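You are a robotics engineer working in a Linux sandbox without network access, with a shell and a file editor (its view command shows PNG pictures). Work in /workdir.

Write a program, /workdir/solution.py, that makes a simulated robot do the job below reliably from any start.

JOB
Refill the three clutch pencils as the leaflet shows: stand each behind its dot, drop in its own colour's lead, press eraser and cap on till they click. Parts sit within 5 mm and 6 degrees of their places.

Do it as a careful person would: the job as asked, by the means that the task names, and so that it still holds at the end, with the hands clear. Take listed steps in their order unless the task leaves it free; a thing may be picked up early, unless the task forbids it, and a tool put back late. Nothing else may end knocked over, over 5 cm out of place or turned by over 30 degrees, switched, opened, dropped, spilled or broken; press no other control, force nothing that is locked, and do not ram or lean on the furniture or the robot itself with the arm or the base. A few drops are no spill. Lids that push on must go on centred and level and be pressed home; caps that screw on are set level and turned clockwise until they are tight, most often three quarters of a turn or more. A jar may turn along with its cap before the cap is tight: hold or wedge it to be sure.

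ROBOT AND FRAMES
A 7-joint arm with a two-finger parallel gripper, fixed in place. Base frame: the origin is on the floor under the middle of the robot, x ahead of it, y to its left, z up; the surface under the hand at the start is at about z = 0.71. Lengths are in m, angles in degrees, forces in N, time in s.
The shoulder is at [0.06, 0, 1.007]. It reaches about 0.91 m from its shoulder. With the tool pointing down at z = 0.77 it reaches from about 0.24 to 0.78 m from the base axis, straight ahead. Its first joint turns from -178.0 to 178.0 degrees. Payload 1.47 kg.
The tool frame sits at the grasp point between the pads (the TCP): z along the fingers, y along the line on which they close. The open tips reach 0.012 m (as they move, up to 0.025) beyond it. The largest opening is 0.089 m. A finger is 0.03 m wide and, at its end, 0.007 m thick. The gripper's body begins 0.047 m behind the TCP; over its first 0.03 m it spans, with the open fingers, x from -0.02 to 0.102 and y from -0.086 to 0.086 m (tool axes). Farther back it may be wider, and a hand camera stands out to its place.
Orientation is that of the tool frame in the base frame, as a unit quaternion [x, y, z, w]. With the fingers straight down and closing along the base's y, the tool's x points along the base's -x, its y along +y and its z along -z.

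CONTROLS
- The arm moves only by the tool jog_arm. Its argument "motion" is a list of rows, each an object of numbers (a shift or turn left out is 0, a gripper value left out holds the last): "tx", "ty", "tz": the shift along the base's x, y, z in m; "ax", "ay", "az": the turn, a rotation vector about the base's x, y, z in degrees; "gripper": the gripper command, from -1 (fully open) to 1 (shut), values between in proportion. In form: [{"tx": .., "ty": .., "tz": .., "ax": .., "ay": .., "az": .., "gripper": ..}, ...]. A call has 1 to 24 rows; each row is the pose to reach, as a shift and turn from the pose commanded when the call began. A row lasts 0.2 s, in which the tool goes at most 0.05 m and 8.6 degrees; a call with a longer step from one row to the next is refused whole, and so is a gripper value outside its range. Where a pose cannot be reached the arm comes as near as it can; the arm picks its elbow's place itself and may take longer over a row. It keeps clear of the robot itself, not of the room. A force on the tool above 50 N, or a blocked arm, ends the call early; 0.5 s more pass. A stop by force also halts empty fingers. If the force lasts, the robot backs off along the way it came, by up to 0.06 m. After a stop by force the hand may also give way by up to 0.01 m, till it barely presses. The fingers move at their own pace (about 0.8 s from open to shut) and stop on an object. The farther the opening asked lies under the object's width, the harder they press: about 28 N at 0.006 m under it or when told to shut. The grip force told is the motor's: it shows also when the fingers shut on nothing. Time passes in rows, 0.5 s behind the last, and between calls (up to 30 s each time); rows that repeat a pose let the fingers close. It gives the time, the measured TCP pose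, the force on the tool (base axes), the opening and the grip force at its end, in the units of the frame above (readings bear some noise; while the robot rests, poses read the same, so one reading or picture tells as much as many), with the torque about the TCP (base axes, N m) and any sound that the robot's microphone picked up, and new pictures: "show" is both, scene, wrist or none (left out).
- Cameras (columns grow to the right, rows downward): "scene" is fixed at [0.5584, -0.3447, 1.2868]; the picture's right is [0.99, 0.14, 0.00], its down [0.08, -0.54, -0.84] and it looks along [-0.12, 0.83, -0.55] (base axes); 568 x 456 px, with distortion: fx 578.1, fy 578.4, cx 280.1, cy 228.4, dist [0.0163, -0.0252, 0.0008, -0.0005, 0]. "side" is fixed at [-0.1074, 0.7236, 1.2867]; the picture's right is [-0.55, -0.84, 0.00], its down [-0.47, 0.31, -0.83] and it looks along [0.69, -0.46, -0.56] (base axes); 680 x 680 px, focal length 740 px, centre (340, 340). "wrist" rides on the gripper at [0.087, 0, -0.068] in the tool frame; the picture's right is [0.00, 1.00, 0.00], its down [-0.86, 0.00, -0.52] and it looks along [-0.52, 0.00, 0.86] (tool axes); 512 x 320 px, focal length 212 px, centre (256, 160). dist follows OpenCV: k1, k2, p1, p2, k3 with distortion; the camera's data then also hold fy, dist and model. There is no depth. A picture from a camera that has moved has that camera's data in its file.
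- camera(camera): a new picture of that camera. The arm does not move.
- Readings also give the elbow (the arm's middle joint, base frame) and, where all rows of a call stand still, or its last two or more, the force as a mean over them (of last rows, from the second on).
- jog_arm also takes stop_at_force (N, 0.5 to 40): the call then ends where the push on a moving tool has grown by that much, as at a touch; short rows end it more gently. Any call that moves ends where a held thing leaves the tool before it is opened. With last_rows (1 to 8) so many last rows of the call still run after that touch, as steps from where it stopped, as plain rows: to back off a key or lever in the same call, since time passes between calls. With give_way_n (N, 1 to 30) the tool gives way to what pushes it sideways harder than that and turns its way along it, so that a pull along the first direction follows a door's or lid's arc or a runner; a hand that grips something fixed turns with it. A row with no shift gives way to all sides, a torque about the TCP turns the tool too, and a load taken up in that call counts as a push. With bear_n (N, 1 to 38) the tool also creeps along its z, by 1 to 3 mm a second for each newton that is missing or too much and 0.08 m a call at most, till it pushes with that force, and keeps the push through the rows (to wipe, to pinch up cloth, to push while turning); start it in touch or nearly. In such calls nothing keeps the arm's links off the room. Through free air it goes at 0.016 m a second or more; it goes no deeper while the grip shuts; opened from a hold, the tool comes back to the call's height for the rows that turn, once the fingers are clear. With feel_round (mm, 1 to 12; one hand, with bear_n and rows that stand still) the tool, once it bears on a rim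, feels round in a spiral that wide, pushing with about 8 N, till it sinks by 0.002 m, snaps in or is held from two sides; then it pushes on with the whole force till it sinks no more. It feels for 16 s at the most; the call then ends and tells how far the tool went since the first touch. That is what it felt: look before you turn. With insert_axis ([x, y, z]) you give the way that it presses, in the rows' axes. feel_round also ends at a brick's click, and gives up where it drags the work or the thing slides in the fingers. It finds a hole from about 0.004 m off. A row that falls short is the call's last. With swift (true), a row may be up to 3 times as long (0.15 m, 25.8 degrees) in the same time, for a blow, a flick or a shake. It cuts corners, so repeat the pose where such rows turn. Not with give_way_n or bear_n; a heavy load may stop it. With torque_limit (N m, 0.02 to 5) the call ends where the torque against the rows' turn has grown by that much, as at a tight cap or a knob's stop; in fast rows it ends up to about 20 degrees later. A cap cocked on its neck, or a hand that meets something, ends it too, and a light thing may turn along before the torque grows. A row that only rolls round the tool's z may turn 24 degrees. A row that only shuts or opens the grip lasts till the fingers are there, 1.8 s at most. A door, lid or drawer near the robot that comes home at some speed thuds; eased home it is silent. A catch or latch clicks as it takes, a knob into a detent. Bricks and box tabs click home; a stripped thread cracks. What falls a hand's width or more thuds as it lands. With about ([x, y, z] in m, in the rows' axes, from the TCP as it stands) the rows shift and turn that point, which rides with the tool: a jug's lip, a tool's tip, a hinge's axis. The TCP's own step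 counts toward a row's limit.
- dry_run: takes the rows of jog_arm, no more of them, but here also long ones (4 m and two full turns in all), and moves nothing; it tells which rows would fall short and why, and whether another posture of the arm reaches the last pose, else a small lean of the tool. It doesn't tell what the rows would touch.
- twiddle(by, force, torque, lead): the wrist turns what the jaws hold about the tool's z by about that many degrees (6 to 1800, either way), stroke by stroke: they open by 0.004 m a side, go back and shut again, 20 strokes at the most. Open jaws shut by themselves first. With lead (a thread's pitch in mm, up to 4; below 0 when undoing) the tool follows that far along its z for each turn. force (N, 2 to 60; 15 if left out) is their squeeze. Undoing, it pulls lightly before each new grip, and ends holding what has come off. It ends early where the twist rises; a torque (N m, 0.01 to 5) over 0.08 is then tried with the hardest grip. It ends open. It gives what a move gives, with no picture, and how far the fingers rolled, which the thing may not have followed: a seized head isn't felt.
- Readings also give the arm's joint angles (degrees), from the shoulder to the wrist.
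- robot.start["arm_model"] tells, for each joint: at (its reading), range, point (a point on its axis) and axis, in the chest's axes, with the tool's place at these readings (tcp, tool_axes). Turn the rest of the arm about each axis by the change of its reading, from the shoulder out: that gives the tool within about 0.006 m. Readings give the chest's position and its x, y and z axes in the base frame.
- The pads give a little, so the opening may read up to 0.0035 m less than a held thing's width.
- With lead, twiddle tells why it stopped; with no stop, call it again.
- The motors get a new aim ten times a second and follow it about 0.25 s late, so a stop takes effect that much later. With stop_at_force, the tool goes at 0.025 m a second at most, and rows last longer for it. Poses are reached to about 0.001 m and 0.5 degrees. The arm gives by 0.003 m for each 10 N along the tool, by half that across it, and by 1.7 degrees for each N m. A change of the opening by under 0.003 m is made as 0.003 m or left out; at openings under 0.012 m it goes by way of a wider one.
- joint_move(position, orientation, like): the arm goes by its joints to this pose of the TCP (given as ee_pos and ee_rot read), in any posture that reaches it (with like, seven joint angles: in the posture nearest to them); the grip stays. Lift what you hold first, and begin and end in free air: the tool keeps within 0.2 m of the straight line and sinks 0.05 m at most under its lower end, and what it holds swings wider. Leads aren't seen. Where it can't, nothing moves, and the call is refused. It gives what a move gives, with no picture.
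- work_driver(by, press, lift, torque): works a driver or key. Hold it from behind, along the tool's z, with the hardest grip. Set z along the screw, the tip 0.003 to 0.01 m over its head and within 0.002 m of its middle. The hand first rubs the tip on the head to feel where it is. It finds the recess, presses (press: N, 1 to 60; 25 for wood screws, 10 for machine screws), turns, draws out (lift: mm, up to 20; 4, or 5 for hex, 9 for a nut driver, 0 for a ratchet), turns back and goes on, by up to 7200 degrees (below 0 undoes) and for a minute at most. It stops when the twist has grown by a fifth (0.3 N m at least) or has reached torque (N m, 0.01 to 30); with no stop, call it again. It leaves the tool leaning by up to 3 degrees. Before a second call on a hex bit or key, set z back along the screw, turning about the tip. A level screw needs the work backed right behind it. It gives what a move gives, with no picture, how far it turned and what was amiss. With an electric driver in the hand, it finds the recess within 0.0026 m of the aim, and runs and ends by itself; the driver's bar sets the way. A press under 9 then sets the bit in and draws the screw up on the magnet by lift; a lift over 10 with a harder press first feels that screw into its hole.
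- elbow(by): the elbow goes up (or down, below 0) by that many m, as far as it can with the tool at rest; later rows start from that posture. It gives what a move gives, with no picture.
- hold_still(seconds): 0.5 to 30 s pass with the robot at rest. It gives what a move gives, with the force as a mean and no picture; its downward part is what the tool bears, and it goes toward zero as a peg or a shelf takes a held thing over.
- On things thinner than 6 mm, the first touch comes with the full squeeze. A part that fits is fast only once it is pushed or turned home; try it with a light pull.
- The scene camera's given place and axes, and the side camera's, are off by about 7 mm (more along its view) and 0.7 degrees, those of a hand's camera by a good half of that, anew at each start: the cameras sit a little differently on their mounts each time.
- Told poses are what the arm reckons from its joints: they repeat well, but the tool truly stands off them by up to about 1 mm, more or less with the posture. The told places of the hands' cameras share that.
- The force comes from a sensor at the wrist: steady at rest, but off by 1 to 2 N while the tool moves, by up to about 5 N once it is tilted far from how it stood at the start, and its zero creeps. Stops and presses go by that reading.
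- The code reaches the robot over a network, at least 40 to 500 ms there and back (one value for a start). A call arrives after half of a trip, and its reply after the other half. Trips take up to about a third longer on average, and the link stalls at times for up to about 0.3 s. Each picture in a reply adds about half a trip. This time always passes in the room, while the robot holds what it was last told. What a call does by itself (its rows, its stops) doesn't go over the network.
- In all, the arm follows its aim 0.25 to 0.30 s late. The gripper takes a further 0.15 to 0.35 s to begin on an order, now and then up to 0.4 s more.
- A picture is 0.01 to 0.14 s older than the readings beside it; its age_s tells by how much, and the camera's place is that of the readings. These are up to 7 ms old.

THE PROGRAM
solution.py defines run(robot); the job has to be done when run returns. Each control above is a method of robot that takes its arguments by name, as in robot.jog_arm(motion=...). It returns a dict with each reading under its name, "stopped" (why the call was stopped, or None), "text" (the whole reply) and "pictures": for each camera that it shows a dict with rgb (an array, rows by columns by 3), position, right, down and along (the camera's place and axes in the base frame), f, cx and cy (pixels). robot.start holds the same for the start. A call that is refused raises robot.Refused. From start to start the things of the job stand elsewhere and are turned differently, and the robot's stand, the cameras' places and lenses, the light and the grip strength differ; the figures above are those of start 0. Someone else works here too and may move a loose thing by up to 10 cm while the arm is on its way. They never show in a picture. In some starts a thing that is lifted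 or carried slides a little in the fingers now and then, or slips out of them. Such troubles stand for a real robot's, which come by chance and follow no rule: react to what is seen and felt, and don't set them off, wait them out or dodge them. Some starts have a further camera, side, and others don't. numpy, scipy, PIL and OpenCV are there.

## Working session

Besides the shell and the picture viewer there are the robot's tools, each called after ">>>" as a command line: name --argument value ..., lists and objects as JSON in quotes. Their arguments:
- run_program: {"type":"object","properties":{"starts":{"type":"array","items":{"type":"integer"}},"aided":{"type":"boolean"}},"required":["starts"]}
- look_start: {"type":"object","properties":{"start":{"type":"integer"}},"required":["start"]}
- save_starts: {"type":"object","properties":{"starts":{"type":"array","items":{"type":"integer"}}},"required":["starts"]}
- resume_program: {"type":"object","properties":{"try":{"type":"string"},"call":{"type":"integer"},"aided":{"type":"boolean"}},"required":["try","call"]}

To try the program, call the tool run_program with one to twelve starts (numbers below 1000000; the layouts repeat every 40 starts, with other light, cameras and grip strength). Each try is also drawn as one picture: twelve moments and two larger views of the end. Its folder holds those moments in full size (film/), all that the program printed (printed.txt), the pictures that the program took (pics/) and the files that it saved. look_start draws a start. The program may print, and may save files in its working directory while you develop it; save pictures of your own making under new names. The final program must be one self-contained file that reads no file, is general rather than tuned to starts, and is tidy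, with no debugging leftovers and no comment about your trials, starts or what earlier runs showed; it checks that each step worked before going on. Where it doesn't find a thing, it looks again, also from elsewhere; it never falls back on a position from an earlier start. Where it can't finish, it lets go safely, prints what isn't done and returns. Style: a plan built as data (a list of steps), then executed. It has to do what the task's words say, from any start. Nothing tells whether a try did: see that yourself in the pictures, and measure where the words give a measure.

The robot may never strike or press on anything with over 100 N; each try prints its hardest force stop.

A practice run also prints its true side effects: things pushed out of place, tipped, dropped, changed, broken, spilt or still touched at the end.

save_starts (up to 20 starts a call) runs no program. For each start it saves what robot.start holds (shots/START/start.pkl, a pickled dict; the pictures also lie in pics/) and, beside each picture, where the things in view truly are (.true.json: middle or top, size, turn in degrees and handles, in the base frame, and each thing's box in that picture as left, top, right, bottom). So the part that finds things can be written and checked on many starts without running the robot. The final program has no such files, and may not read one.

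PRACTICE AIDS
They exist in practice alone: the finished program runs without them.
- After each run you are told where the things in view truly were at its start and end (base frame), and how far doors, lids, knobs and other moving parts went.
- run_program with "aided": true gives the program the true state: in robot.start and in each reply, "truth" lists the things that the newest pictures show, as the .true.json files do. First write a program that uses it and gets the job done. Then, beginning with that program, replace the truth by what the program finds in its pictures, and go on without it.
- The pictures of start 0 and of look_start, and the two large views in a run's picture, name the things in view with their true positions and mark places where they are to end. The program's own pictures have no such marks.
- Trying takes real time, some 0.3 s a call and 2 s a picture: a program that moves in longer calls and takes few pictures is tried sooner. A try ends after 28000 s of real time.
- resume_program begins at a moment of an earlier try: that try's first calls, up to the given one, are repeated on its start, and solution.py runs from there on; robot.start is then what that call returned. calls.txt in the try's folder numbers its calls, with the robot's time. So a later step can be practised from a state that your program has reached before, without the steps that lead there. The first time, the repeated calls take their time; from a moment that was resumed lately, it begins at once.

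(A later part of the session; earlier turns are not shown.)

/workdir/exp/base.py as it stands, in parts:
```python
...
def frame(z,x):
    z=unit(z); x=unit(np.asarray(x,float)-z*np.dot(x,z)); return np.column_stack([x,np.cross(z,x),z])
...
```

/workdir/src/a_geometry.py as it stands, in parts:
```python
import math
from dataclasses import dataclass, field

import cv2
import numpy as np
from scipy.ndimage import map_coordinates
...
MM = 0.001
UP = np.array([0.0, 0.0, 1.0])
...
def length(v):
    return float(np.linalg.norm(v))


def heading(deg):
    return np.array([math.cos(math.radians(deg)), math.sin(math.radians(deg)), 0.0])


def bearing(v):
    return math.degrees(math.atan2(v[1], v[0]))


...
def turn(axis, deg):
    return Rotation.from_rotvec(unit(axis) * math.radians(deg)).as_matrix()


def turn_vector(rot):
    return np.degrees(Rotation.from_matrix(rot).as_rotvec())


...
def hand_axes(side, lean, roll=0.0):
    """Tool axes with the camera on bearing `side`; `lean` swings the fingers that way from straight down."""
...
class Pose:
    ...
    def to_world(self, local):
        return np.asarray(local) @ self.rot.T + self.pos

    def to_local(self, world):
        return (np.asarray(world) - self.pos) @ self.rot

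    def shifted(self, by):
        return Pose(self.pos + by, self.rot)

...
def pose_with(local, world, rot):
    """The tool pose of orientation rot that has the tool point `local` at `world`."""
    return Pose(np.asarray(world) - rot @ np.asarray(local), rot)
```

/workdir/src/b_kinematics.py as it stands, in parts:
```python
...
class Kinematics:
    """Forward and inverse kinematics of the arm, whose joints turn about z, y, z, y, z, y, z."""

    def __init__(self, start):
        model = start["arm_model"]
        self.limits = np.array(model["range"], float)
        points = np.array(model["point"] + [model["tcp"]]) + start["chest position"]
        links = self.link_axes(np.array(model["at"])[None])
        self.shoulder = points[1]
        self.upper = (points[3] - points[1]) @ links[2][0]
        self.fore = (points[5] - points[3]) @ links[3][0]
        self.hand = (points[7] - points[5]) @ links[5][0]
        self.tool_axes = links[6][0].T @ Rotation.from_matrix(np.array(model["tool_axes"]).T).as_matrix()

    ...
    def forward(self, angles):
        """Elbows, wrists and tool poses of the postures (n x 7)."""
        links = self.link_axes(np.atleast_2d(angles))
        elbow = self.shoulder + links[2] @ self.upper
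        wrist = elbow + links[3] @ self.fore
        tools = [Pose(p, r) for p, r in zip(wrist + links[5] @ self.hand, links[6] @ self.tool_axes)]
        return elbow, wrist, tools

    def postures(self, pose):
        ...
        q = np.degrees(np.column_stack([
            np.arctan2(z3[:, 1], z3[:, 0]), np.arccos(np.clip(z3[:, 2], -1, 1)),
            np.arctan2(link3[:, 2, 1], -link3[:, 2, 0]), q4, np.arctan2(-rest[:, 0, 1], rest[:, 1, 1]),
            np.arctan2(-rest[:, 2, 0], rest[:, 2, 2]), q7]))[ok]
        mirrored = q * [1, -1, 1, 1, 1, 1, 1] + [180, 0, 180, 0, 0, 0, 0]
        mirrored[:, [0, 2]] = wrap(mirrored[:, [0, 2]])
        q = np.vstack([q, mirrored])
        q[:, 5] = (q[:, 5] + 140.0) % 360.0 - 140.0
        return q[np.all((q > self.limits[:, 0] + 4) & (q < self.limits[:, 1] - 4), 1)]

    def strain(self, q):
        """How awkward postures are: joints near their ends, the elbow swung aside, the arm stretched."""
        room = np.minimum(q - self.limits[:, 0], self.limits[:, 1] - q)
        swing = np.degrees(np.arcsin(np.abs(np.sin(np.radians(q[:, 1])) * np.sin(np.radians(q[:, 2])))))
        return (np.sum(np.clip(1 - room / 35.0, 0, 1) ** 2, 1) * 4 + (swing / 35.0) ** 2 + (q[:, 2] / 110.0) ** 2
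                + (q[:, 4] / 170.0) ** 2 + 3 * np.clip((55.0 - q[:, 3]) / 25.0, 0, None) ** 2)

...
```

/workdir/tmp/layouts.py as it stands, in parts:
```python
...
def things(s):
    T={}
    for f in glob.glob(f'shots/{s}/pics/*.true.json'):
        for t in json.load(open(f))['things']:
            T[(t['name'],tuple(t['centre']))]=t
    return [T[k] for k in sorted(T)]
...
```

View /workdir/tmp/lay0.png

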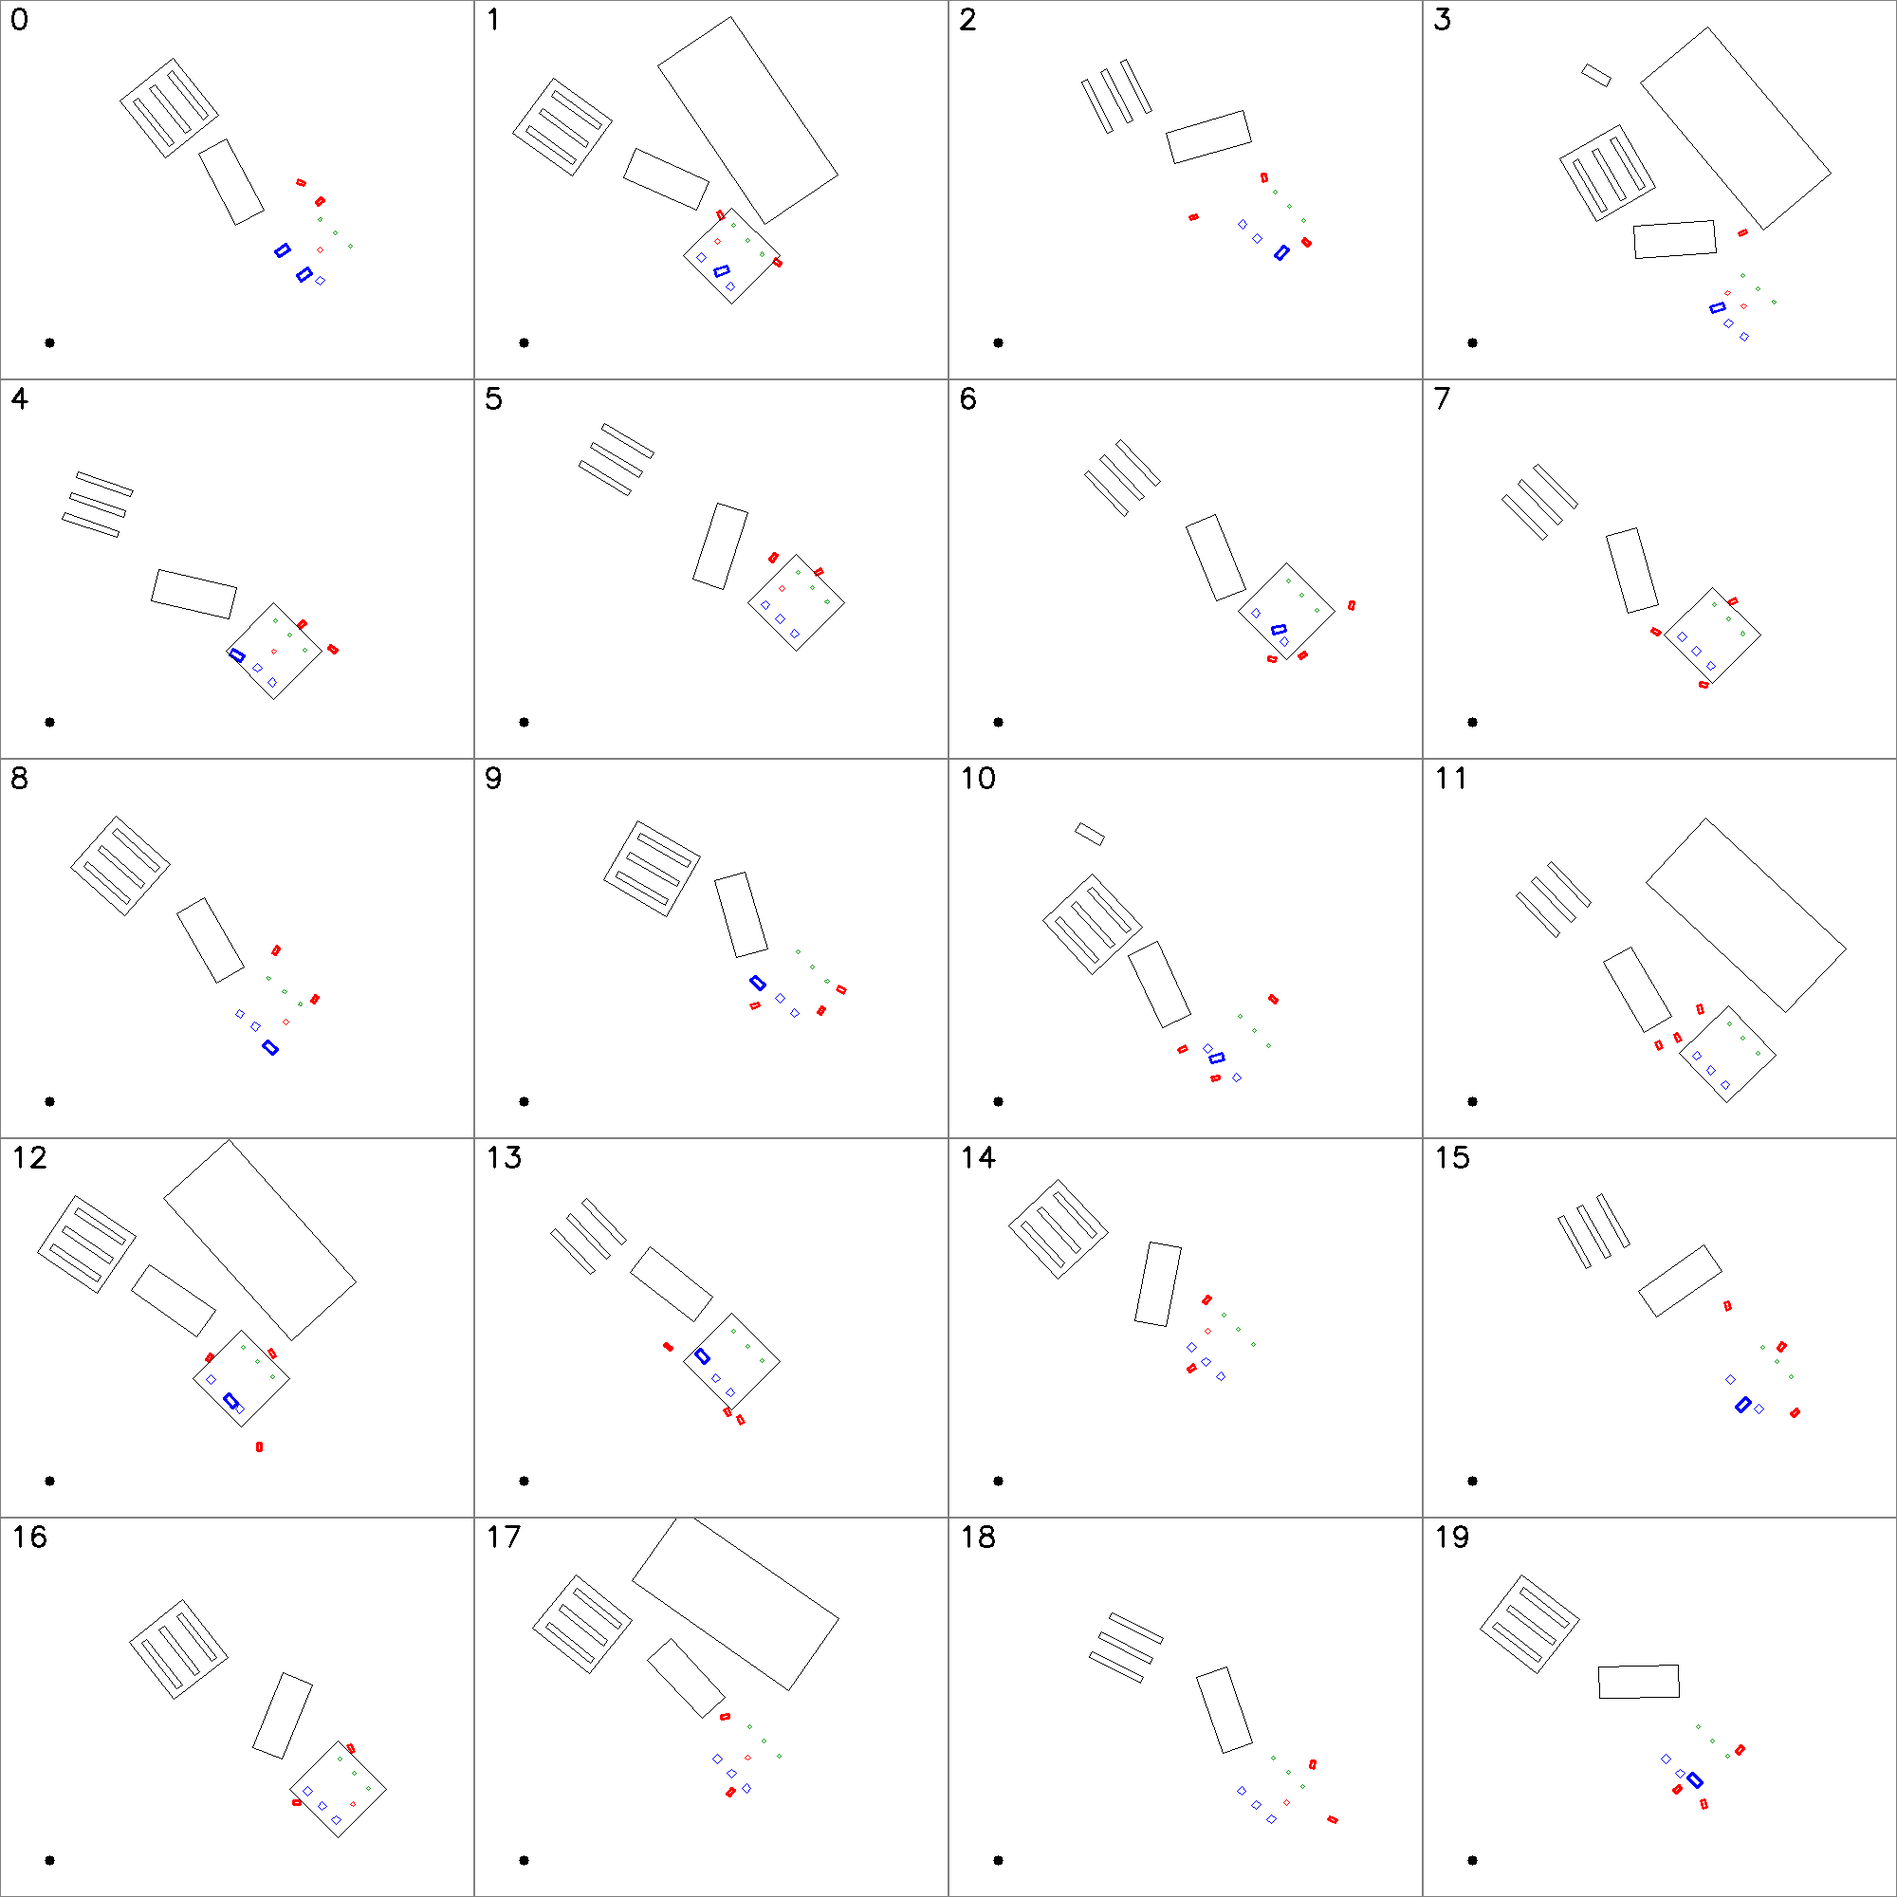

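```bash
cd /workdir; cat > src/c_shapes.py <<'E'
from b_kinematics import *
from scipy.spatial import ConvexHull


# --------------------------------------------------------------------------- shapes (sizes in mm)

COLOURS = ("pink", "blue", "green")
FINGER_EDGE = 15.4 * MM
WIDE_OPEN = 0.0887


class Convex:
    """A convex piece of a thing, in the thing's own frame, and the colour that it shows."""

    def __init__(self, corners, colour=None):
        self.corners, self.colour = np.array(corners, float) * MM, colour
        planes = ConvexHull(self.corners).equations
        self.planes = planes[np.unique(planes.round(5), axis=0, return_index=True)[1]]

    def distance(self, points):
        return np.max(points @ self.planes[:, :3].T + self.planes[:, 3], -1)

    def hides(self, eye, points, margin):
        """Which lines of sight from the eye to the points pass through the piece, grown by the margin."""
        at_eye = self.planes[:, :3] @ eye + self.planes[:, 3] - margin
        slope = (points - eye) @ self.planes[:, :3].T
        crossing = -at_eye / np.where(np.abs(slope) < 1e-12, 1e-12, slope)
        enter = np.max(np.where(slope < 0, crossing, 0.0), 1)
        return enter < np.min(np.where(slope >= 0, crossing, 1.0), 1).clip(None, 1.0)


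def box(x, y, z, colour=None):
    return Convex([(a, b, c) for a in x for b in y for c in z], colour)


def round_piece(z, diameter, colour=None, at=(0.0, 0.0)):
    """A cylinder or cone along z."""
    ring = np.array([heading(a)[:2] for a in range(0, 360, 15)]) / 2
    return Convex([(*(at + p * d), h) for h, d in zip(z, np.broadcast_to(diameter, len(z))) for p in ring], colour)


def part_pieces(kind, colour):
    """The parts stand on their origin as they do in the finished pencil."""
    if kind == "pencil":
        return [round_piece((0, 8), 7, "white"), round_piece((8, 22), (7, 14), colour),
                round_piece((22, 57), 15, colour), round_piece((57, 112), 14, colour),
                round_piece((112, 126), 9, "white")]
    if kind == "lead":
        return [round_piece((0, 95), 5.6, colour)]
    if kind == "eraser":
        return [round_piece((0, 6), 5.5, "white"), round_piece((6, 16), 8, "white")]
    return [round_piece((0, 28), 14, colour)]


def fixture_pieces(kind):
    """The fixtures stand on their origin; y points away from their front."""
    if kind == "stand":
        holes = [round_piece((56, 56.05), 16.3, "dark", (x, 4)) for x in (-50, 0, 50)]
        dots = [round_piece((56, 56.05), 13.5, c, (x, -21)) for x, c in zip((-50, 0, 50), COLOURS)]
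        return [box((-85, 85), (-32, 32), (0, 56)), box((-88, 88), (-35, 35), (0, 6))] + holes + dots
    if kind == "rack":
        tubes = [round_piece((11, 50), 11, "teal", (x, 50)) for x in (-45, 0, 45)]
        pegs = [round_piece((11, 25), 7, None, (x, -50)) for x in (-45, 0, 45)]
        return [box((-75, 75), (-75, 75), (0, 11), "brown")] + tubes + pegs
    if kind == "rest":
        return [box((-80, 80), (-75, 75), (0, 6), "brown")] + [box((x - 4, x + 4), (-72, 72), (6, 27)) for x in (-28, 29)]
    return [Convex([(x, y, z) for x in (-210, 210) for y, z in ((-96, 0), (96, 0), (96, 265))], "white")]


def fingertip(opening):
    """How far the fingertips reach beyond the TCP."""
    return (math.sqrt(55.0 ** 2 - (opening / MM / 2 - 8.9) ** 2) - 30.04) * MM


def hand_boxes(opening):
    """Boxes (x, y, z ranges) round the fingers, the gripper's body, the camera and the wrist."""
    gap, tip = opening / MM / 2, fingertip(opening) / MM
    finger = [((-15.4, 15.4), (gap, gap + 7), (tip - 20, tip)), ((-15.4, 15.4), (gap, gap + 13), (tip - 40, tip - 20)),
              ((-19, 19), (gap, gap + 34), (tip - 72, tip - 40)), ((-19, 19), (0, max(gap + 34, 64)), (-115, tip - 72))]
    mirrored = [(x, (-y[1], -y[0]), z) for x, y, z in finger]
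    return finger + mirrored + [
        ((-21, 21), (-30, 30), (-75, -47)), ((-55, 38), (-38, 38), (-115, -72)), ((-45, 45), (-52, 52), (-160, -115)),
        ((70, 107), (-18, 18), (-99, -58)), ((35, 90), (-8, 8), (-135, -90)), ((-48, 48), (-48, 48), (-290, -160))]
E
cat > tmp/ov.py <<'E'
import sys,pickle; sys.path.insert(0,'src'); sys.path.insert(0,'tmp')
from c_shapes import *
from layouts import things
def P(w,X):
    C=np.column_stack([w['right'],w['down'],w['along']]); Y=(X-w['position'])@C; return Y[:,:2]/Y[:,2:]*w['f']+[w['cx']-.5,w['cy']-.5]
s=int(sys.argv[1]); st=pickle.load(open(f'shots/{s}/start.pkl','rb')); w=st['pictures'][sys.argv[2]]; S=2
im=cv2.resize(w['rgb'][:,:,::-1],None,fx=S,fy=S,interpolation=cv2.INTER_CUBIC); im=(255*(im/255.)**.7).astype(np.uint8)
def draw(pose,pieces,col):
    for p in pieces:
        uv=(P(w,pose.to_world(p.corners))+.5)*S; cv2.polylines(im,[cv2.convexHull(np.round(uv).astype(np.int32))],True,col,1)
T=Pose(np.array(st['ee_pos']),Rotation.from_quat(st['ee_rot']).as_matrix())
draw(T,[box(*b) for b in hand_boxes(st['opening'])],(0,255,255))
for t in things(s):
    k={'pencil stand':'stand','pencil rest':'rest','refill rack':'rack','pencil leaflet':'leaflet'}.get(t['name'])
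    if k: draw(Pose(np.array([*t['centre'][:2],.71]),turn(UP,t['yaw'])),fixture_pieces(k),(255,255,0))
cv2.imwrite('tmp/a.png',im)
E
python3 tmp/ov.py 1 side
```

```text
(no output)
```

View /workdir/tmp/a.png

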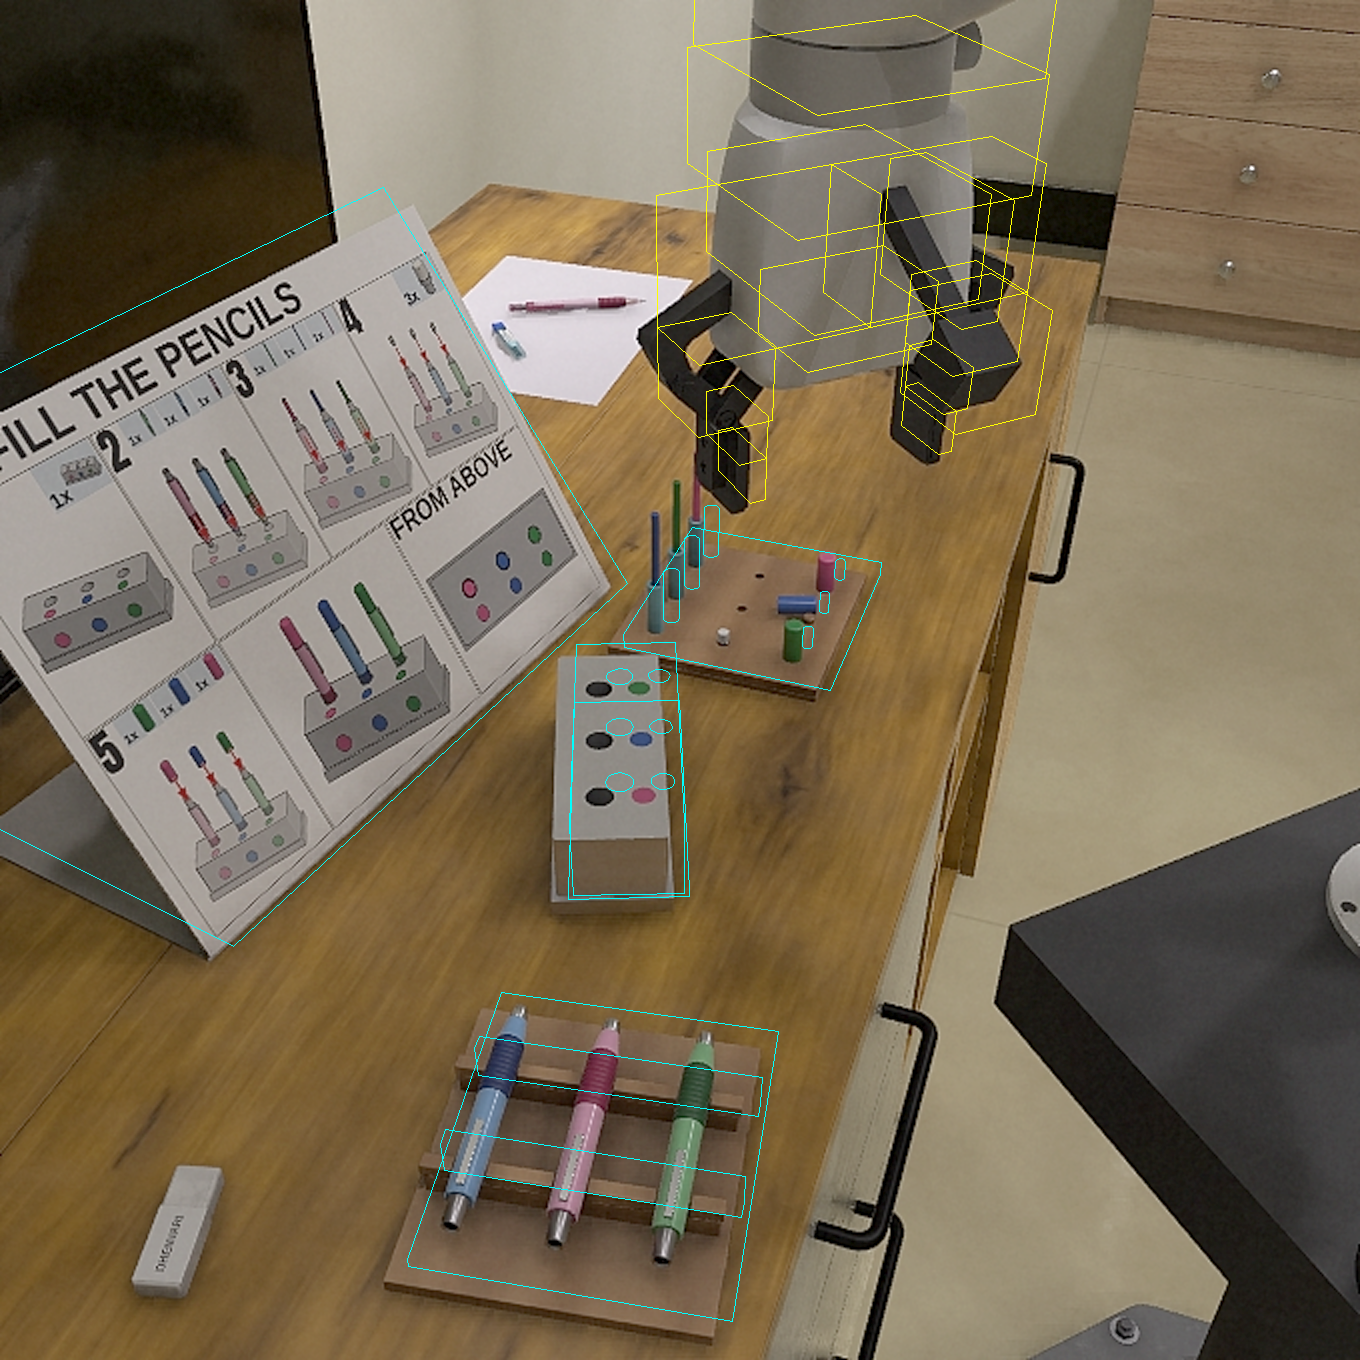

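```bash
cd /workdir; python3 - <<'E'
s=open('src/b_kinematics.py').read()
s=s.replace('''        return q[np.all((q > self.limits[:, 0] + 4) & (q < self.limits[:, 1] - 4), 1)]''','''        return q[np.all((q > self.limits[:, 0]) & (q < self.limits[:, 1]), 1)]''')
s=s.replace('''        self.limits = np.array(model["range"], float)
''','''        ranges = np.array(model["range"], float) + [8.0, -8.0]
        self.limits = np.column_stack([np.maximum(ranges[:, 0], self.EASY[0]), np.minimum(ranges[:, 1], self.EASY[1])])
''')
s=s.replace('''z, y, z, y, z, y, z."""
''','''z, y, z, y, z, y, z."""

    # Within these joint angles the wrist never has to flip and the camera stays clear of the forearm.
    EASY = ((-90, -70, -100, 20, -125, -55, -165), (170, 100, 100, 155, 125, 160, 165))
''')
s=s.replace("room / 35.0, 0, 1) ** 2, 1) * 4","room / 30.0, 0, 1) ** 2, 1) * 4").replace(" + 3 * np.clip((55.0 - q[:, 3]) / 25.0, 0, None) ** 2)",")")
open('src/b_kinematics.py','w').write(s)
s=open('src/c_shapes.py').read()
s=s.replace("def part_pieces(","@cache\ndef part_pieces(").replace("def fixture_pieces(","@cache\ndef fixture_pieces(")
s+='''

@cache
def hand_pieces(opening):
    return [box(*ranges) for ranges in hand_boxes(opening)]


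@cache
def hand_cloud(opening):
    """Points all over the hand, closest together at the fingertips."""
    clouds = []
    for ranges in hand_boxes(opening):
        step = np.interp(ranges[2][1], (-170, -60, 10), (16, 7, 2.5))
        ticks = [np.linspace(lo, hi, math.ceil((hi - lo) / step) + 1) for lo, hi in ranges]
        grid = np.stack(np.meshgrid(*ticks), -1).reshape(-1, 3)
        clouds.append(grid[np.any(grid[:, :, None] == np.array(ranges), (1, 2))])
    return np.vstack(clouds) * MM


@dataclass(eq=False)
class Thing:
    kind: str
    colour: str
    pose: Pose

    def __str__(self):
        return f"the {self.kind}" if self.kind in FIXTURES + ("eraser",) else f"the {self.colour} {self.kind}"

    @property
    def pieces(self):
        return fixture_pieces(self.kind) if self.kind in FIXTURES else part_pieces(self.kind, self.colour)

    @property
    def corners(self):
        return np.vstack([piece.corners for piece in self.pieces])

    @property
    def axis(self):
        return self.pose.rot[:, 2]

    @property
    def middle(self):
        return self.at(self.pieces[-1].corners[:, 2].max() / 2)

    def at(self, height):
        return self.pose.pos + height * self.axis

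    def posed(self, pose):
        return Thing(self.kind, self.colour, pose)

    def distance(self, points, within=0.03):
        """How near the points come to the thing, as far as that is less than `within`."""
        local, corners = self.pose.to_local(points), self.corners
        local = local[np.all((local > corners.min(0) - within) & (local < corners.max(0) + within), 1)]
        return min(piece.distance(local).min(initial=within) for piece in self.pieces)

    def hides(self, eye, points, margin=0.0):
        eye, points = self.pose.to_local(eye), self.pose.to_local(points)
        return np.any([piece.hides(eye, points, margin) for piece in self.pieces], 0)
'''
s=s.replace('FINGER_EDGE =','FIXTURES = ("stand", "rack", "rest", "leaflet")\nFINGER_EDGE =')
open('src/c_shapes.py','w').write(s)
s=open('src/a_geometry.py').read()
s=s.replace("from dataclasses import dataclass, field\n","from dataclasses import dataclass, field\nfrom functools import cache, cached_property\nfrom itertools import product\n")
s=s.replace('''    def shifted(self, by):''','''    def carrying(self, local):
        """The pose in the world of something that has the pose `local` in this frame."""
        return Pose(self.to_world(local.pos), self.rot @ local.rot)

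    def seeing(self, world):
        """The pose in this frame of something that has the pose `world`."""
        return Pose(self.to_local(world.pos), self.rot.T @ world.rot)

    def shifted(self, by):''')
open('src/a_geometry.py','w').write(s)
E
cat > tmp/t.py <<'E'
import sys,pickle; sys.path.insert(0,'src'); sys.path.insert(0,'tmp')
from c_shapes import *
st=pickle.load(open('shots/0/start.pkl','rb'))
print(len(hand_cloud(0.02)), st['pictures']['wrist'].keys(), {k:v for k,v in st['pictures']['wrist'].items() if k!='rgb'})
for s in range(0,40,4):
    st=pickle.load(open(f'shots/{s}/start.pkl','rb')); w=st['pictures']['wrist']; T=Pose(np.array(st['ee_pos']),Rotation.from_quat(st['ee_rot']).as_matrix())
    print(s,w['f'],w['cx'],w['cy'],w['rgb'].shape,T.to_local(w['position']).round(4),(T.rot.T@w['along']).round(3),st['ee_pos'],w.get('dist'))
E
python3 tmp/t.py
```

```text
5356 dict_keys(['position', 'right', 'down', 'along', 'f', 'cx', 'cy', 'age_s', 'rgb']) {'position': array([0.1904, 0.3271, 1.0642]), 'right': array([ 5.e-04,  1.e+00, -1.e-04]), 'down': array([ 8.562e-01, -4.000e-04,  5.166e-01]), 'along': array([ 5.166e-01, -3.000e-04, -8.562e-01]), 'f': 211.7, 'cx': 256.0, 'cy': 160.0, 'age_s': 0.106}
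0 211.7 256.0 160.0 (320, 512, 3) [ 0.0874  0.0017 -0.067 ] [-0.517 -0.     0.856] [0.2778, 0.3254, 0.9972] None
4 211.7 256.0 160.0 (320, 512, 3) [ 0.0876 -0.0006 -0.0668] [-0.518  0.002  0.856] [0.3626, 0.1321, 1.068] None
8 211.7 256.0 160.0 (320, 512, 3) [ 0.0859  0.0015 -0.0669] [-0.517  0.001  0.856] [0.0899, 0.3737, 1.0676] None
12 211.7 256.0 160.0 (320, 512, 3) [ 0.0869 -0.0001 -0.0646] [-0.517 -0.001  0.856] [0.2281, 0.359, 1.0095] None
16 211.7 256.0 160.0 (320, 512, 3) [ 0.0881  0.0008 -0.0629] [-0.518  0.     0.855] [0.4139, 0.2388, 1.0452] None
20 211.7 256.0 160.0 (320, 512, 3) [ 0.0864 -0.0013 -0.0672] [-0.517  0.001  0.856] [0.2161, 0.4033, 1.0208] None
24 211.7 256.0 160.0 (320, 512, 3) [ 0.0881  0.0005 -0.0671] [-0.516 -0.001  0.856] [0.3935, 0.3614, 1.0604] None
28 211.7 256.0 160.0 (320, 512, 3) [ 0.0869 -0.0012 -0.0672] [-0.517  0.001  0.856] [0.4563, 0.0421, 0.971] None
32 211.7 256.0 160.0 (320, 512, 3) [ 0.0872 -0.0015 -0.0671] [-0.518  0.002  0.856] [0.4634, 0.2655, 0.9775] None
36 211.7 256.0 160.0 (320, 512, 3) [ 0.086  -0.0014 -0.0669] [-0.516  0.     0.856] [0.0933, 0.4424, 1.0024] None
```

```bash
cd /workdir; cat > src/d_arm.py <<'E'
from c_shapes import *


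# --------------------------------------------------------------------------- the arm

class Trouble(Exception):
    """Something didn't go as planned."""


def tool_pose(reply):
    return Pose(np.array(reply["ee_pos"]), Rotation.from_quat(reply["ee_rot"]).as_matrix())


class Arm:
    """The robot's controls, and its newest readings."""

    def __init__(self, robot):
        self.robot, self.clicks = robot, 0
        self.note(robot.start)

    def note(self, reply):
        self.pose, self.joints = tool_pose(reply), np.array(reply["joint angles"])
        self.opening, self.squeeze = reply["opening"], reply["gripper_force"]
        self.clicks += any(sound in str(reply.get("heard")) for sound in ("snap", "click"))
        return reply

    def jog(self, shift=(0, 0, 0), spin=(0, 0, 0), step=0.03, rest=0, **options):
        count = max(math.ceil(length(shift) / step), math.ceil(length(spin) / 7.0), 1)
        shares = np.r_[np.arange(1, count + 1) / count, np.ones(rest)]
        if len(shares) > 24:
            self.jog(np.divide(shift, 2), np.divide(spin, 2), step, **options)
            return self.jog(np.divide(shift, 2), np.divide(spin, 2), step, rest, **options)
        rows = [dict(zip(("tx", "ty", "tz", "ax", "ay", "az"), (share * np.r_[shift, spin]).tolist()))
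                for share in shares]
        return self.note(self.robot.jog_arm(motion=rows, **options))

    def move(self, pose, **options):
        return self.jog(pose.pos - self.pose.pos, turn_vector(pose.rot @ self.pose.rot.T), **options)

    def swing(self, pose, posture):
        """A move by the joints; tells whether the robot took it on."""
        try:
            self.note(self.robot.joint_move(position=pose.pos.tolist(), like=posture.tolist(),
                                            orientation=Rotation.from_matrix(pose.rot).as_quat().tolist()))
        except self.robot.Refused:
            return False
        return True

    def grip(self, opening):
        self.note(self.robot.jog_arm(motion=[{"gripper": float(np.clip(1 - 2 * opening / WIDE_OPEN, -1, 1))}]))

    def picture(self):
        return self.jog(show="wrist")["pictures"]["wrist"]
E
cat > src/f_planner.py <<'E'
from d_arm import *


# --------------------------------------------------------------------------- planning

TABLE = 0.7105
BERTH = {"leaflet": 12 * MM, "stand": 1.5 * MM, "rack": 0.3 * MM, "rest": 1.5 * MM,
         "pencil": 2 * MM, "lead": 3 * MM, "eraser": 0.5 * MM, "cap": 0.5 * MM}


def cheapest(options, judge):
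    """The best result of judge(option) -> (extra cost, result) over (cost, option) pairs, and its cost."""
    best, lowest = None, math.inf
    for cost, option in sorted(options, key=lambda pair: pair[0]):
        if cost + 0.6 >= lowest:
            break
        extra, result = judge(option)
        if cost + extra < lowest:
            best, lowest = result, cost + extra
    return lowest, best


@dataclass
class Station:
    """A pose to work in, which the hand comes down to from a pose above everything."""
    pose: Pose
    above: Pose
    posture: np.ndarray


class Planner:
    """Knows where the things are, and finds poses and ways that keep the hand off them."""

    def __init__(self, start):
        self.kinematics = Kinematics(start)
        self.things, self.shunned = [], []
        self.table = TABLE

    def cloud(self, opening, load=None):
        hand = hand_cloud(round(opening, 3))
        return hand if load is None else np.vstack([hand, load.pose.to_world(load.corners)])

    def room(self, pose, cloud, ignore=()):
        """The free space between the hand and the things, less the berth that each is given."""
        points = pose.to_world(cloud)
        low = points[points[:, 2] < self.table + 0.17]
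        return min([thing.distance(points if thing.kind == "leaflet" else low) - BERTH[thing.kind]
                    for thing in self.things if thing not in ignore], default=0.03)

    def forearm_room(self, posture):
        elbow, wrist, _ = self.kinematics.forward(posture)
        line = np.linspace(elbow[0], wrist[0], 8)
        return min([line[:, 2].min() - self.table - 0.08] +
                   [thing.distance(line, 0.2) - 0.075 for thing in self.things])

    def above(self, pose, cloud):
        """The pose raised till the hand and its load are over all that stands on the table, but for the leaflet."""
        lowest = pose.to_world(cloud)[:, 2].min()
        return pose.shifted(UP * max(0.0, self.table + 0.175 - lowest))

    def station(self, pose, opening, load=None, ignore=(), room=0.0):
        """The cost of working in the pose and its station, or (inf, None)."""
        failed = math.inf, None
        if any(length(pose.pos - p.pos) < 0.04 and length(turn_vector(pose.rot @ p.rot.T)) < 20 for p in self.shunned):
            return failed
        hand = self.cloud(opening)
        if pose.to_world(hand)[:, 2].min() < self.table + room - 0.1 * MM:
            return failed
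        posture, strain = self.kinematics.posture(pose)
        if posture is None or strain > 6 or self.forearm_room(posture) < 0:
            return failed
        free = self.room(pose, hand, ignore) - room
        if free < 0:
            return failed
        above = self.above(pose, self.cloud(opening, load))
        high_posture, high_strain = self.kinematics.posture(above, posture)
        if high_posture is None or np.abs(high_posture - posture).max() > 70:
            return failed
        return max(strain, high_strain) + max(0.0, 1 - free / (5 * MM)), Station(pose, above, high_posture)

    def routes(self, start, goal, cloud):
        """Clear ways by the joints, as lists of postures; the later ones draw the arm back and up."""
        back = np.array([0, -1.0, 0, 0, 0, 0, 0])
        ways = [[goal]] + [[(start + goal) / 2 + by * back, goal] for by in (10, 25)]
        for way in ways + [[start + by * back, goal + by * back, goal] for by in (12, 25, 40)]:
            legs = zip([start] + way, way)
            path = np.vstack([np.linspace(a, b, int(np.abs(b - a).max() / 8) + 2)[1:] for a, b in legs])[:-1]
            poses = self.kinematics.forward(path)[2] if len(path) else []
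            if all(p.to_world(cloud)[:, 2].min() > self.table + 0.12 and self.room(p, cloud) > 8 * MM for p in poses):
                yield way

    def viewpoint(self, mount, target, side, height, distance, ignore=()):
        """A station from which the camera sees the target, about from that bearing, elevation and distance."""
        grips = [hand_axes(s, lean) for s in range(0, 360, 20) for lean in (-30, -15, 0, 15, 30, 45, 60, 75)]
        cameras = np.array(grips) @ mount.rot
        options = []
        for aside, higher in product((0, -20, 20, -45, 45, -80, 80, 180), (0, 15, -15, 30)):
            elevation = math.radians(np.clip(height + higher, 25, 90))
            out = heading(side + aside) * math.cos(elevation) + UP * math.sin(elevation)
            x, y, z = (-out @ cameras).T
            off = (abs(aside) * math.cos(math.radians(height)) + abs(higher)) / 12.0
            for i in np.flatnonzero((np.abs(x) < 0.5 * z) & (y > -0.5 * z) & (y < 0.15 * z)):
                options += [(off + 3 * (x[i] ** 2 + (y[i] + 0.1) ** 2) + 6 * math.log(far),
                             (target + out * distance * far, grips[i])) for far in (1, 1.2, 1.5, 2, 2.6)]
        others = [thing for thing in self.things if thing not in ignore]

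        def judge(option):
            eye, rot = option
            cost, station = self.station(pose_with(mount.pos, eye, rot), WIDE_OPEN, room=14 * MM)
            if station and any(thing.hides(eye, target[None], 2 * MM)[0] for thing in others):
                cost += 6
            return cost, station

        return cheapest(options, judge)[1]
E
cat > exp/rec1.py <<'E'
import sys,pickle,time; sys.path.insert(0,'/workdir/src')
from f_planner import *
np.set_printoptions(suppress=True,precision=1,linewidth=200)
LOG=open('log.txt','w')
def log(*a): print(*a,file=LOG,flush=True)
def run(robot):
    a=Arm(robot); P=Planner(robot.start); L=[]; TR={}
    w=robot.start['pictures']['wrist']; mount=a.pose.seeing(Pose(w['position'],np.column_stack([w['right'],w['down'],w['along']])))
    def truth(r):
        for t in r.get('truth',[]):
            for k in list(TR):
                if k[0]==t['name'] and length(np.array(k[1])-t['centre'])<0.004: del TR[k]
            TR[(t['name'],tuple(t['centre']))]=t
        P.things=[]
        for t in TR.values():
            k={'pencil stand':'stand','pencil rest':'rest','refill rack':'rack','pencil leaflet':'leaflet'}.get(t['name']); c=np.array(t['centre'])
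            if k: P.things.append(Thing(k,None,Pose(np.r_[c[:2],.71],turn(UP,t['yaw']))))
            if t['name']=='colour lead': P.things.append(Thing('lead','pink',Pose(c-UP*.0475,np.eye(3))))
    truth(robot.start)
    def go(st):
        cl=P.cloud(a.opening); up=P.above(a.pose,cl)
        if up.pos[2]>a.pose.pos[2]+.002: a.move(up)
        for way in P.routes(a.joints,st.posture,cl):
            if all(a.swing(P.kinematics.forward(q)[2][0] if q is not st.posture else st.above,q) for q in way): break
            log('refused',a.joints,way)
        else: log('NO ROUTE',a.joints,st.posture); return False
        if length(st.pose.pos-a.pose.pos)>.003: r=a.move(st.pose,rest=1); 
        log('  at',len(way),(a.pose.pos-st.pose.pos)*1000,st.posture.round(),a.joints.round())
        return True
    def pic(tag):
        r=a.jog(show='wrist'); truth(r); L.append((tag,{k:v for k,v in r.items() if k!='text'}))
    def view(tag,target,side,height,dist):
        t=time.process_time(); st=P.viewpoint(mount,target,side,height,dist,[t for t in P.things if t.kind=='stand' and tag=='stand']); log(tag,'plan %.2f'%(time.process_time()-t))
        if st is None: log('none'); return
        if go(st): pic(tag)
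    sh=P.kinematics.shoulder*[1,1,0]
    for b in (45,75,15):
        T=pose_with(mount.pos,sh+heading(b)*.45+UP*1.16,hand_axes(b,40)); st=P.station(T,WIDE_OPEN)[1]
        if go(st): pic('sweep')
    log([t.kind for t in P.things])
    get=lambda k:[t for t in P.things if t.kind==k][0]
    s=get('stand'); b=bearing(s.pose.pos-sh)
    for da,h,d in ((180,60,.2),(110,55,.2),(40,70,.2),(0,90,.16),(-40,70,.2),(-110,55,.2)): view('stand',s.at(.056),b+da,h,d)
    for k in ('rest','rack'):
        if not any(t.kind==k for t in P.things): log('no',k); continue
        s=get(k); b=bearing(s.pose.pos-sh)
        for da,h,d in ((110,60,.26),(180,80,.26),(-110,60,.26)): view(k,s.at(.03),b+da,h,d)
    for t in list(TR.values()):
        if t['name']=='eraser plug' or t['name']=='push cap' and t['tilt']>40:
            for da in (90,-90): view(t['name'][0],np.array(t['centre']),t['yaw']+da,55,.14)
    pickle.dump((robot.start,L,list(TR.values())),open('rec.pkl','wb'))
E
cp exp/rec1.py solution.py
```

```text
(no output)
```

>>> run_program --starts '[41,43]' --aided true

```text
start 41: the program ran to its end; ended at 144 s after 73 calls; force stops 0; side effects: none; picture: runs/017_start41/film.png
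truly, at the start (base frame, m): pencil stand middle [0.372, 0.359, 0.738], turned -24.0 degrees; clutch pencil middle [0.147, 0.472, 0.738], turned 144.0 degrees; colour lead middle [0.583, 0.195, 0.769], turned -45.0 degrees; clutch pencil middle [0.175, 0.511, 0.738], turned 144.0 degrees; colour lead middle [0.52, 0.258, 0.769], turned -45.0 degrees; clutch pencil middle [0.118, 0.434, 0.738], turned 144.0 degrees; colour lead middle [0.551, 0.226, 0.769], turned -45.0 degrees; eraser plug middle [0.484, 0.223, 0.723], turned -45.0 degrees; push cap middle [0.513, 0.124, 0.735], turned -45.0 degrees; eraser plug middle [0.491, 0.28, 0.714], turned 120.0 degrees; push cap middle [0.494, 0.158, 0.728], turned 20.0 degrees; eraser plug middle [0.616, 0.177, 0.714], turned -32.0 degrees; push cap middle [0.449, 0.188, 0.735], turned -45.0 degrees; pencil leaflet middle [0.551, 0.489, 0.843], turned -56.0 degrees; refill rack middle [0.516, 0.191, 0.735], turned -45.0 degrees
truly, at the end (base frame, m): pencil stand middle [0.372, 0.359, 0.738], turned -24.0 degrees; clutch pencil middle [0.147, 0.472, 0.738], turned 144.0 degrees; colour lead middle [0.583, 0.195, 0.769], turned -45.0 degrees; clutch pencil middle [0.175, 0.511, 0.738], turned 144.0 degrees; colour lead middle [0.52, 0.258, 0.769], turned -45.0 degrees; clutch pencil middle [0.118, 0.434, 0.738], turned 144.0 degrees; colour lead middle [0.551, 0.226, 0.769], turned -45.0 degrees; eraser plug middle [0.484, 0.223, 0.723], turned -45.0 degrees; push cap middle [0.513, 0.124, 0.735], turned -45.0 degrees; push cap middle [0.494, 0.158, 0.728], turned 20.0 degrees; eraser plug middle [0.616, 0.177, 0.714], turned -32.0 degrees; push cap middle [0.449, 0.188, 0.735], turned -45.0 degrees; refill rack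 middle [0.516, 0.191, 0.735], turned -45.0 degrees; pencil leaflet middle [0.551, 0.489, 0.843], turned -56.0 degrees; lead tube middle [1.021, 0.176, 0.714], turned 87.0 degrees; paper sheet middle [1.049, 0.124, 0.71], its own corners [[0.869, 0.15, 0.71], [1.085, -0.054, 0.71], [1.229, 0.098, 0.71], [1.014, 0.303, 0.71]], 100% lying open
truly, parts that move: top grey drawer slides from 0 (shut) to 400 (open) mm: 0 at the start, 0 to 0 on the way, 0 at the end; remote volume down button slides from 0 (shut) to 2 (open) mm: -0 at the start, -0 to -0 on the way, -0 at the end

start 43: the program ran to its end; ended at 139 s after 75 calls; force stops 0; side effects: none; picture: runs/017_start43/film.png
truly, at the start (base frame, m): pencil stand middle [0.504, 0.227, 0.738], turned 4.0 degrees; clutch pencil middle [0.359, 0.37, 0.738], turned 120.0 degrees; colour lead middle [0.721, 0.09, 0.769], turned -40.0 degrees; clutch pencil middle [0.4, 0.394, 0.738], turned 120.0 degrees; colour lead middle [0.653, 0.148, 0.769], turned -40.0 degrees; clutch pencil middle [0.317, 0.346, 0.738], turned 120.0 degrees; colour lead middle [0.687, 0.119, 0.769], turned -40.0 degrees; eraser plug middle [0.62, 0.11, 0.723], turned -40.0 degrees; push cap middle [0.656, 0.014, 0.735], turned -40.0 degrees; eraser plug middle [0.655, 0.081, 0.723], turned -40.0 degrees; push cap middle [0.622, 0.043, 0.735], turned -40.0 degrees; eraser plug middle [0.653, 0.242, 0.714], turned 22.0 degrees; push cap middle [0.598, 0.077, 0.728], turned 18.0 degrees; refill rack middle [0.655, 0.081, 0.735], turned -40.0 degrees
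truly, at the end (base frame, m): pencil stand middle [0.504, 0.227, 0.738], turned 4.0 degrees; clutch pencil middle [0.359, 0.37, 0.738], turned 120.0 degrees; colour lead middle [0.721, 0.09, 0.769], turned -40.0 degrees; clutch pencil middle [0.4, 0.394, 0.738], turned 120.0 degrees; colour lead middle [0.653, 0.148, 0.769], turned -40.0 degrees; clutch pencil middle [0.317, 0.346, 0.738], turned 120.0 degrees; colour lead middle [0.687, 0.119, 0.769], turned -40.0 degrees; eraser plug middle [0.62, 0.11, 0.723], turned -40.0 degrees; push cap middle [0.656, 0.014, 0.735], turned -40.0 degrees; eraser plug middle [0.655, 0.081, 0.723], turned -40.0 degrees; push cap middle [0.622, 0.043, 0.735], turned -40.0 degrees; eraser plug middle [0.653, 0.242, 0.714], turned 22.0 degrees; push cap middle [0.598, 0.077, 0.728], turned 18.0 degrees; refill rack middle [0.655, 0.081, 0.735], turned -40.0 degrees; pencil rest middle [0.357, 0.373, 0.723], turned -60.0 degrees; top grey drawer middle [0.446, 0.362, 0.549], slid to 0.0 (shut 0.0, open 0.4)
truly, parts that move: top grey drawer slides from 0 (shut) to 400 (open) mm: 0 at the start, 0 to 0 on the way, 0 at the end
```

```bash
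cd /workdir; cat runs/*_start41/log.txt | cut -c1-170
```

```text
  at 1 [-0.1  0.4 -0.1] [ 74. -41. -28. 150. -38.  30.  28.] [ 72. -40. -26. 151. -35.  29.  26.]
  at 1 [-0.8  0.  -0.5] [104. -41. -28. 150. -38.  30.  28.] [102. -40. -26. 150. -35.  29.  26.]
  at 1 [ 0.4 -0.4 -0.5] [ 44. -41. -28. 150. -38.  30.  28.] [ 42. -40. -26. 151. -36.  29.  26.]
['leaflet', 'rest', 'stand', 'lead', 'lead', 'lead', 'rack']
stand plan 0.05
  at 1 [ 0.7 -0.5  0.5] [  27.   -1.   14.  130.    0.   51. -140.] [  32.    1.    8.  132.    0.   46. -140.]
stand plan 0.03
  at 1 [-0.6 -0.6  0.4] [ 33.   3.  23. 127. -21.  49. -90.] [ 40.   4.  16. 128. -22.  47. -88.]
stand plan 0.02
  at 1 [-0.6  0.1 -0.1] [ 74.  53. -16.  55. -15. 109. 140.] [ 75.  56. -17.  60. -13. 102. 142.]
stand plan 0.03
  at 1 [ 0.5  0.  -0.2] [  17.   31.   25.   89.    7.   85. -140.] [  17.   37.   25.   94.    4.   75. -141.]
stand plan 0.03
  at 1 [ 0.2 -0.4 -0.4] [ 49.   5.   3. 123.  -0.  52.  52.] [ 43.   6.   9. 123.  -1.  50.  52.]
stand plan 0.02
  at 1 [-0.1  0.5 -0.2] [ 26.   3.  16. 126.  18.  49.  90.] [ 38.   4.   4. 127.  20.  48.  89.]
rest plan 0.02
  at 1 [-0.4  0.1  0. ] [107.   2. -23. 127.   1.  51. -96.] [ 94.   1.  -9. 127.   0.  51. -96.]
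rest plan 0.05
  at 1 [-0.   0.3  0.5] [  57.   12.   11.  112.   10.   67. -136.] [  56.   12.   13.  112.   10.   67. -136.]
rest plan 0.02
  at 1 [-0.3 -0.   0.3] [ 77.   7.  -2. 120.   0.  53. 114.] [ 72.   7.   2. 120.  -0.  53. 115.]
rack plan 0.02
  at 1 [-0.2  0.2 -0.1] [  28.    8.    0.  119.   -0.   53. -112.] [  31.    8.   -3.  119.    0.   53. -112.]
rack plan 0.05
  at 1 [-0.5  0.5  0.4] [ -19.   22.   38.  102.   -5.   72. -140.] [ -20.   22.   39.  102.   -5.   72. -140.]
rack plan 0.02
  at 1 [0.2 0.  0.1] [ 20.   5.  -2. 123.   0.  52.  98.] [ 10.   5.   8. 123.  -1.  52.  99.]
e plan 0.11
  at 1 [-0.2 -0.6 -0.1] [ 19.   2.   5. 127.  -0.  51. -36.] [ 10.  15.  13. 132.  -6.  34. -32.]
e plan 0.20
  at 1 [-0.7  0.7 -0.6] [ 28.  -2.   0. 135.  14.  35. 138.] [ 12.   9.  17. 138.  15.  21. 135.]
e plan 0.28
  at 1 [-0.3  0.2  0.1] [  28.    4.    5.  127.  -14.   37. -136.] [  28.   16.    4.  130.  -23.   23. -128.]
e plan 0.21
  at 1 [-0.6 -0.5  0.2] [34. 24.  2. 94.  8. 74. 32.] [ 35.  31.   0. 100.   9.  62.  30.]
p plan 0.02
  at 1 [-0.  -0.3 -0.4] [ 31.   2.  -7. 126. -17.  57. -66.] [ 29.  14.  -6. 131. -20.  41. -61.]
p plan 0.04
  at 1 [-0.5 -0.4  0.2] [ 10.   7.   0. 121.  31.  66.  54.] [ 12.  15.  -1. 125.  35.  56.  47.]
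e plan 0.04
  at 1 [ 0.  -0.5  0.1] [ 16.  35.  -2.  79.   1.  66. -86.] [ 15.  46.  -0.  85.   0.  49. -85.]
e plan 0.17
  at 1 [ 0.1 -0.3 -0.1] [  -2.   32.    2.   85.   25.   80. -128.] [  -3.   46.    5.   90.   25.   62. -134.]
```

```bash
cd /workdir; cat > tmp/recview.py <<'E'
import sys,pickle,glob,cv2,numpy as np
d=sorted(glob.glob(f'runs/*_start{sys.argv[1]}'))[-1]
st,L,T=pickle.load(open(d+'/rec.pkl','rb'))
idx=[int(i) for i in sys.argv[2].split(',')]
ims=[cv2.putText(L[i][1]['pictures']['wrist']['rgb'][:,:,::-1].copy(),f'{i} {L[i][0]}',(5,15),0,.5,(0,255,255)) for i in idx]
while len(ims)%3: ims.append(ims[0]*0)
cv2.imwrite('tmp/a.png',np.vstack([np.hstack(ims[i:i+3]) for i in range(0,len(ims),3)]))
E
python3 tmp/recview.py 41 0,1,2,3,6,10,12,15,16,19,20,21
```

```text
(no output)
```

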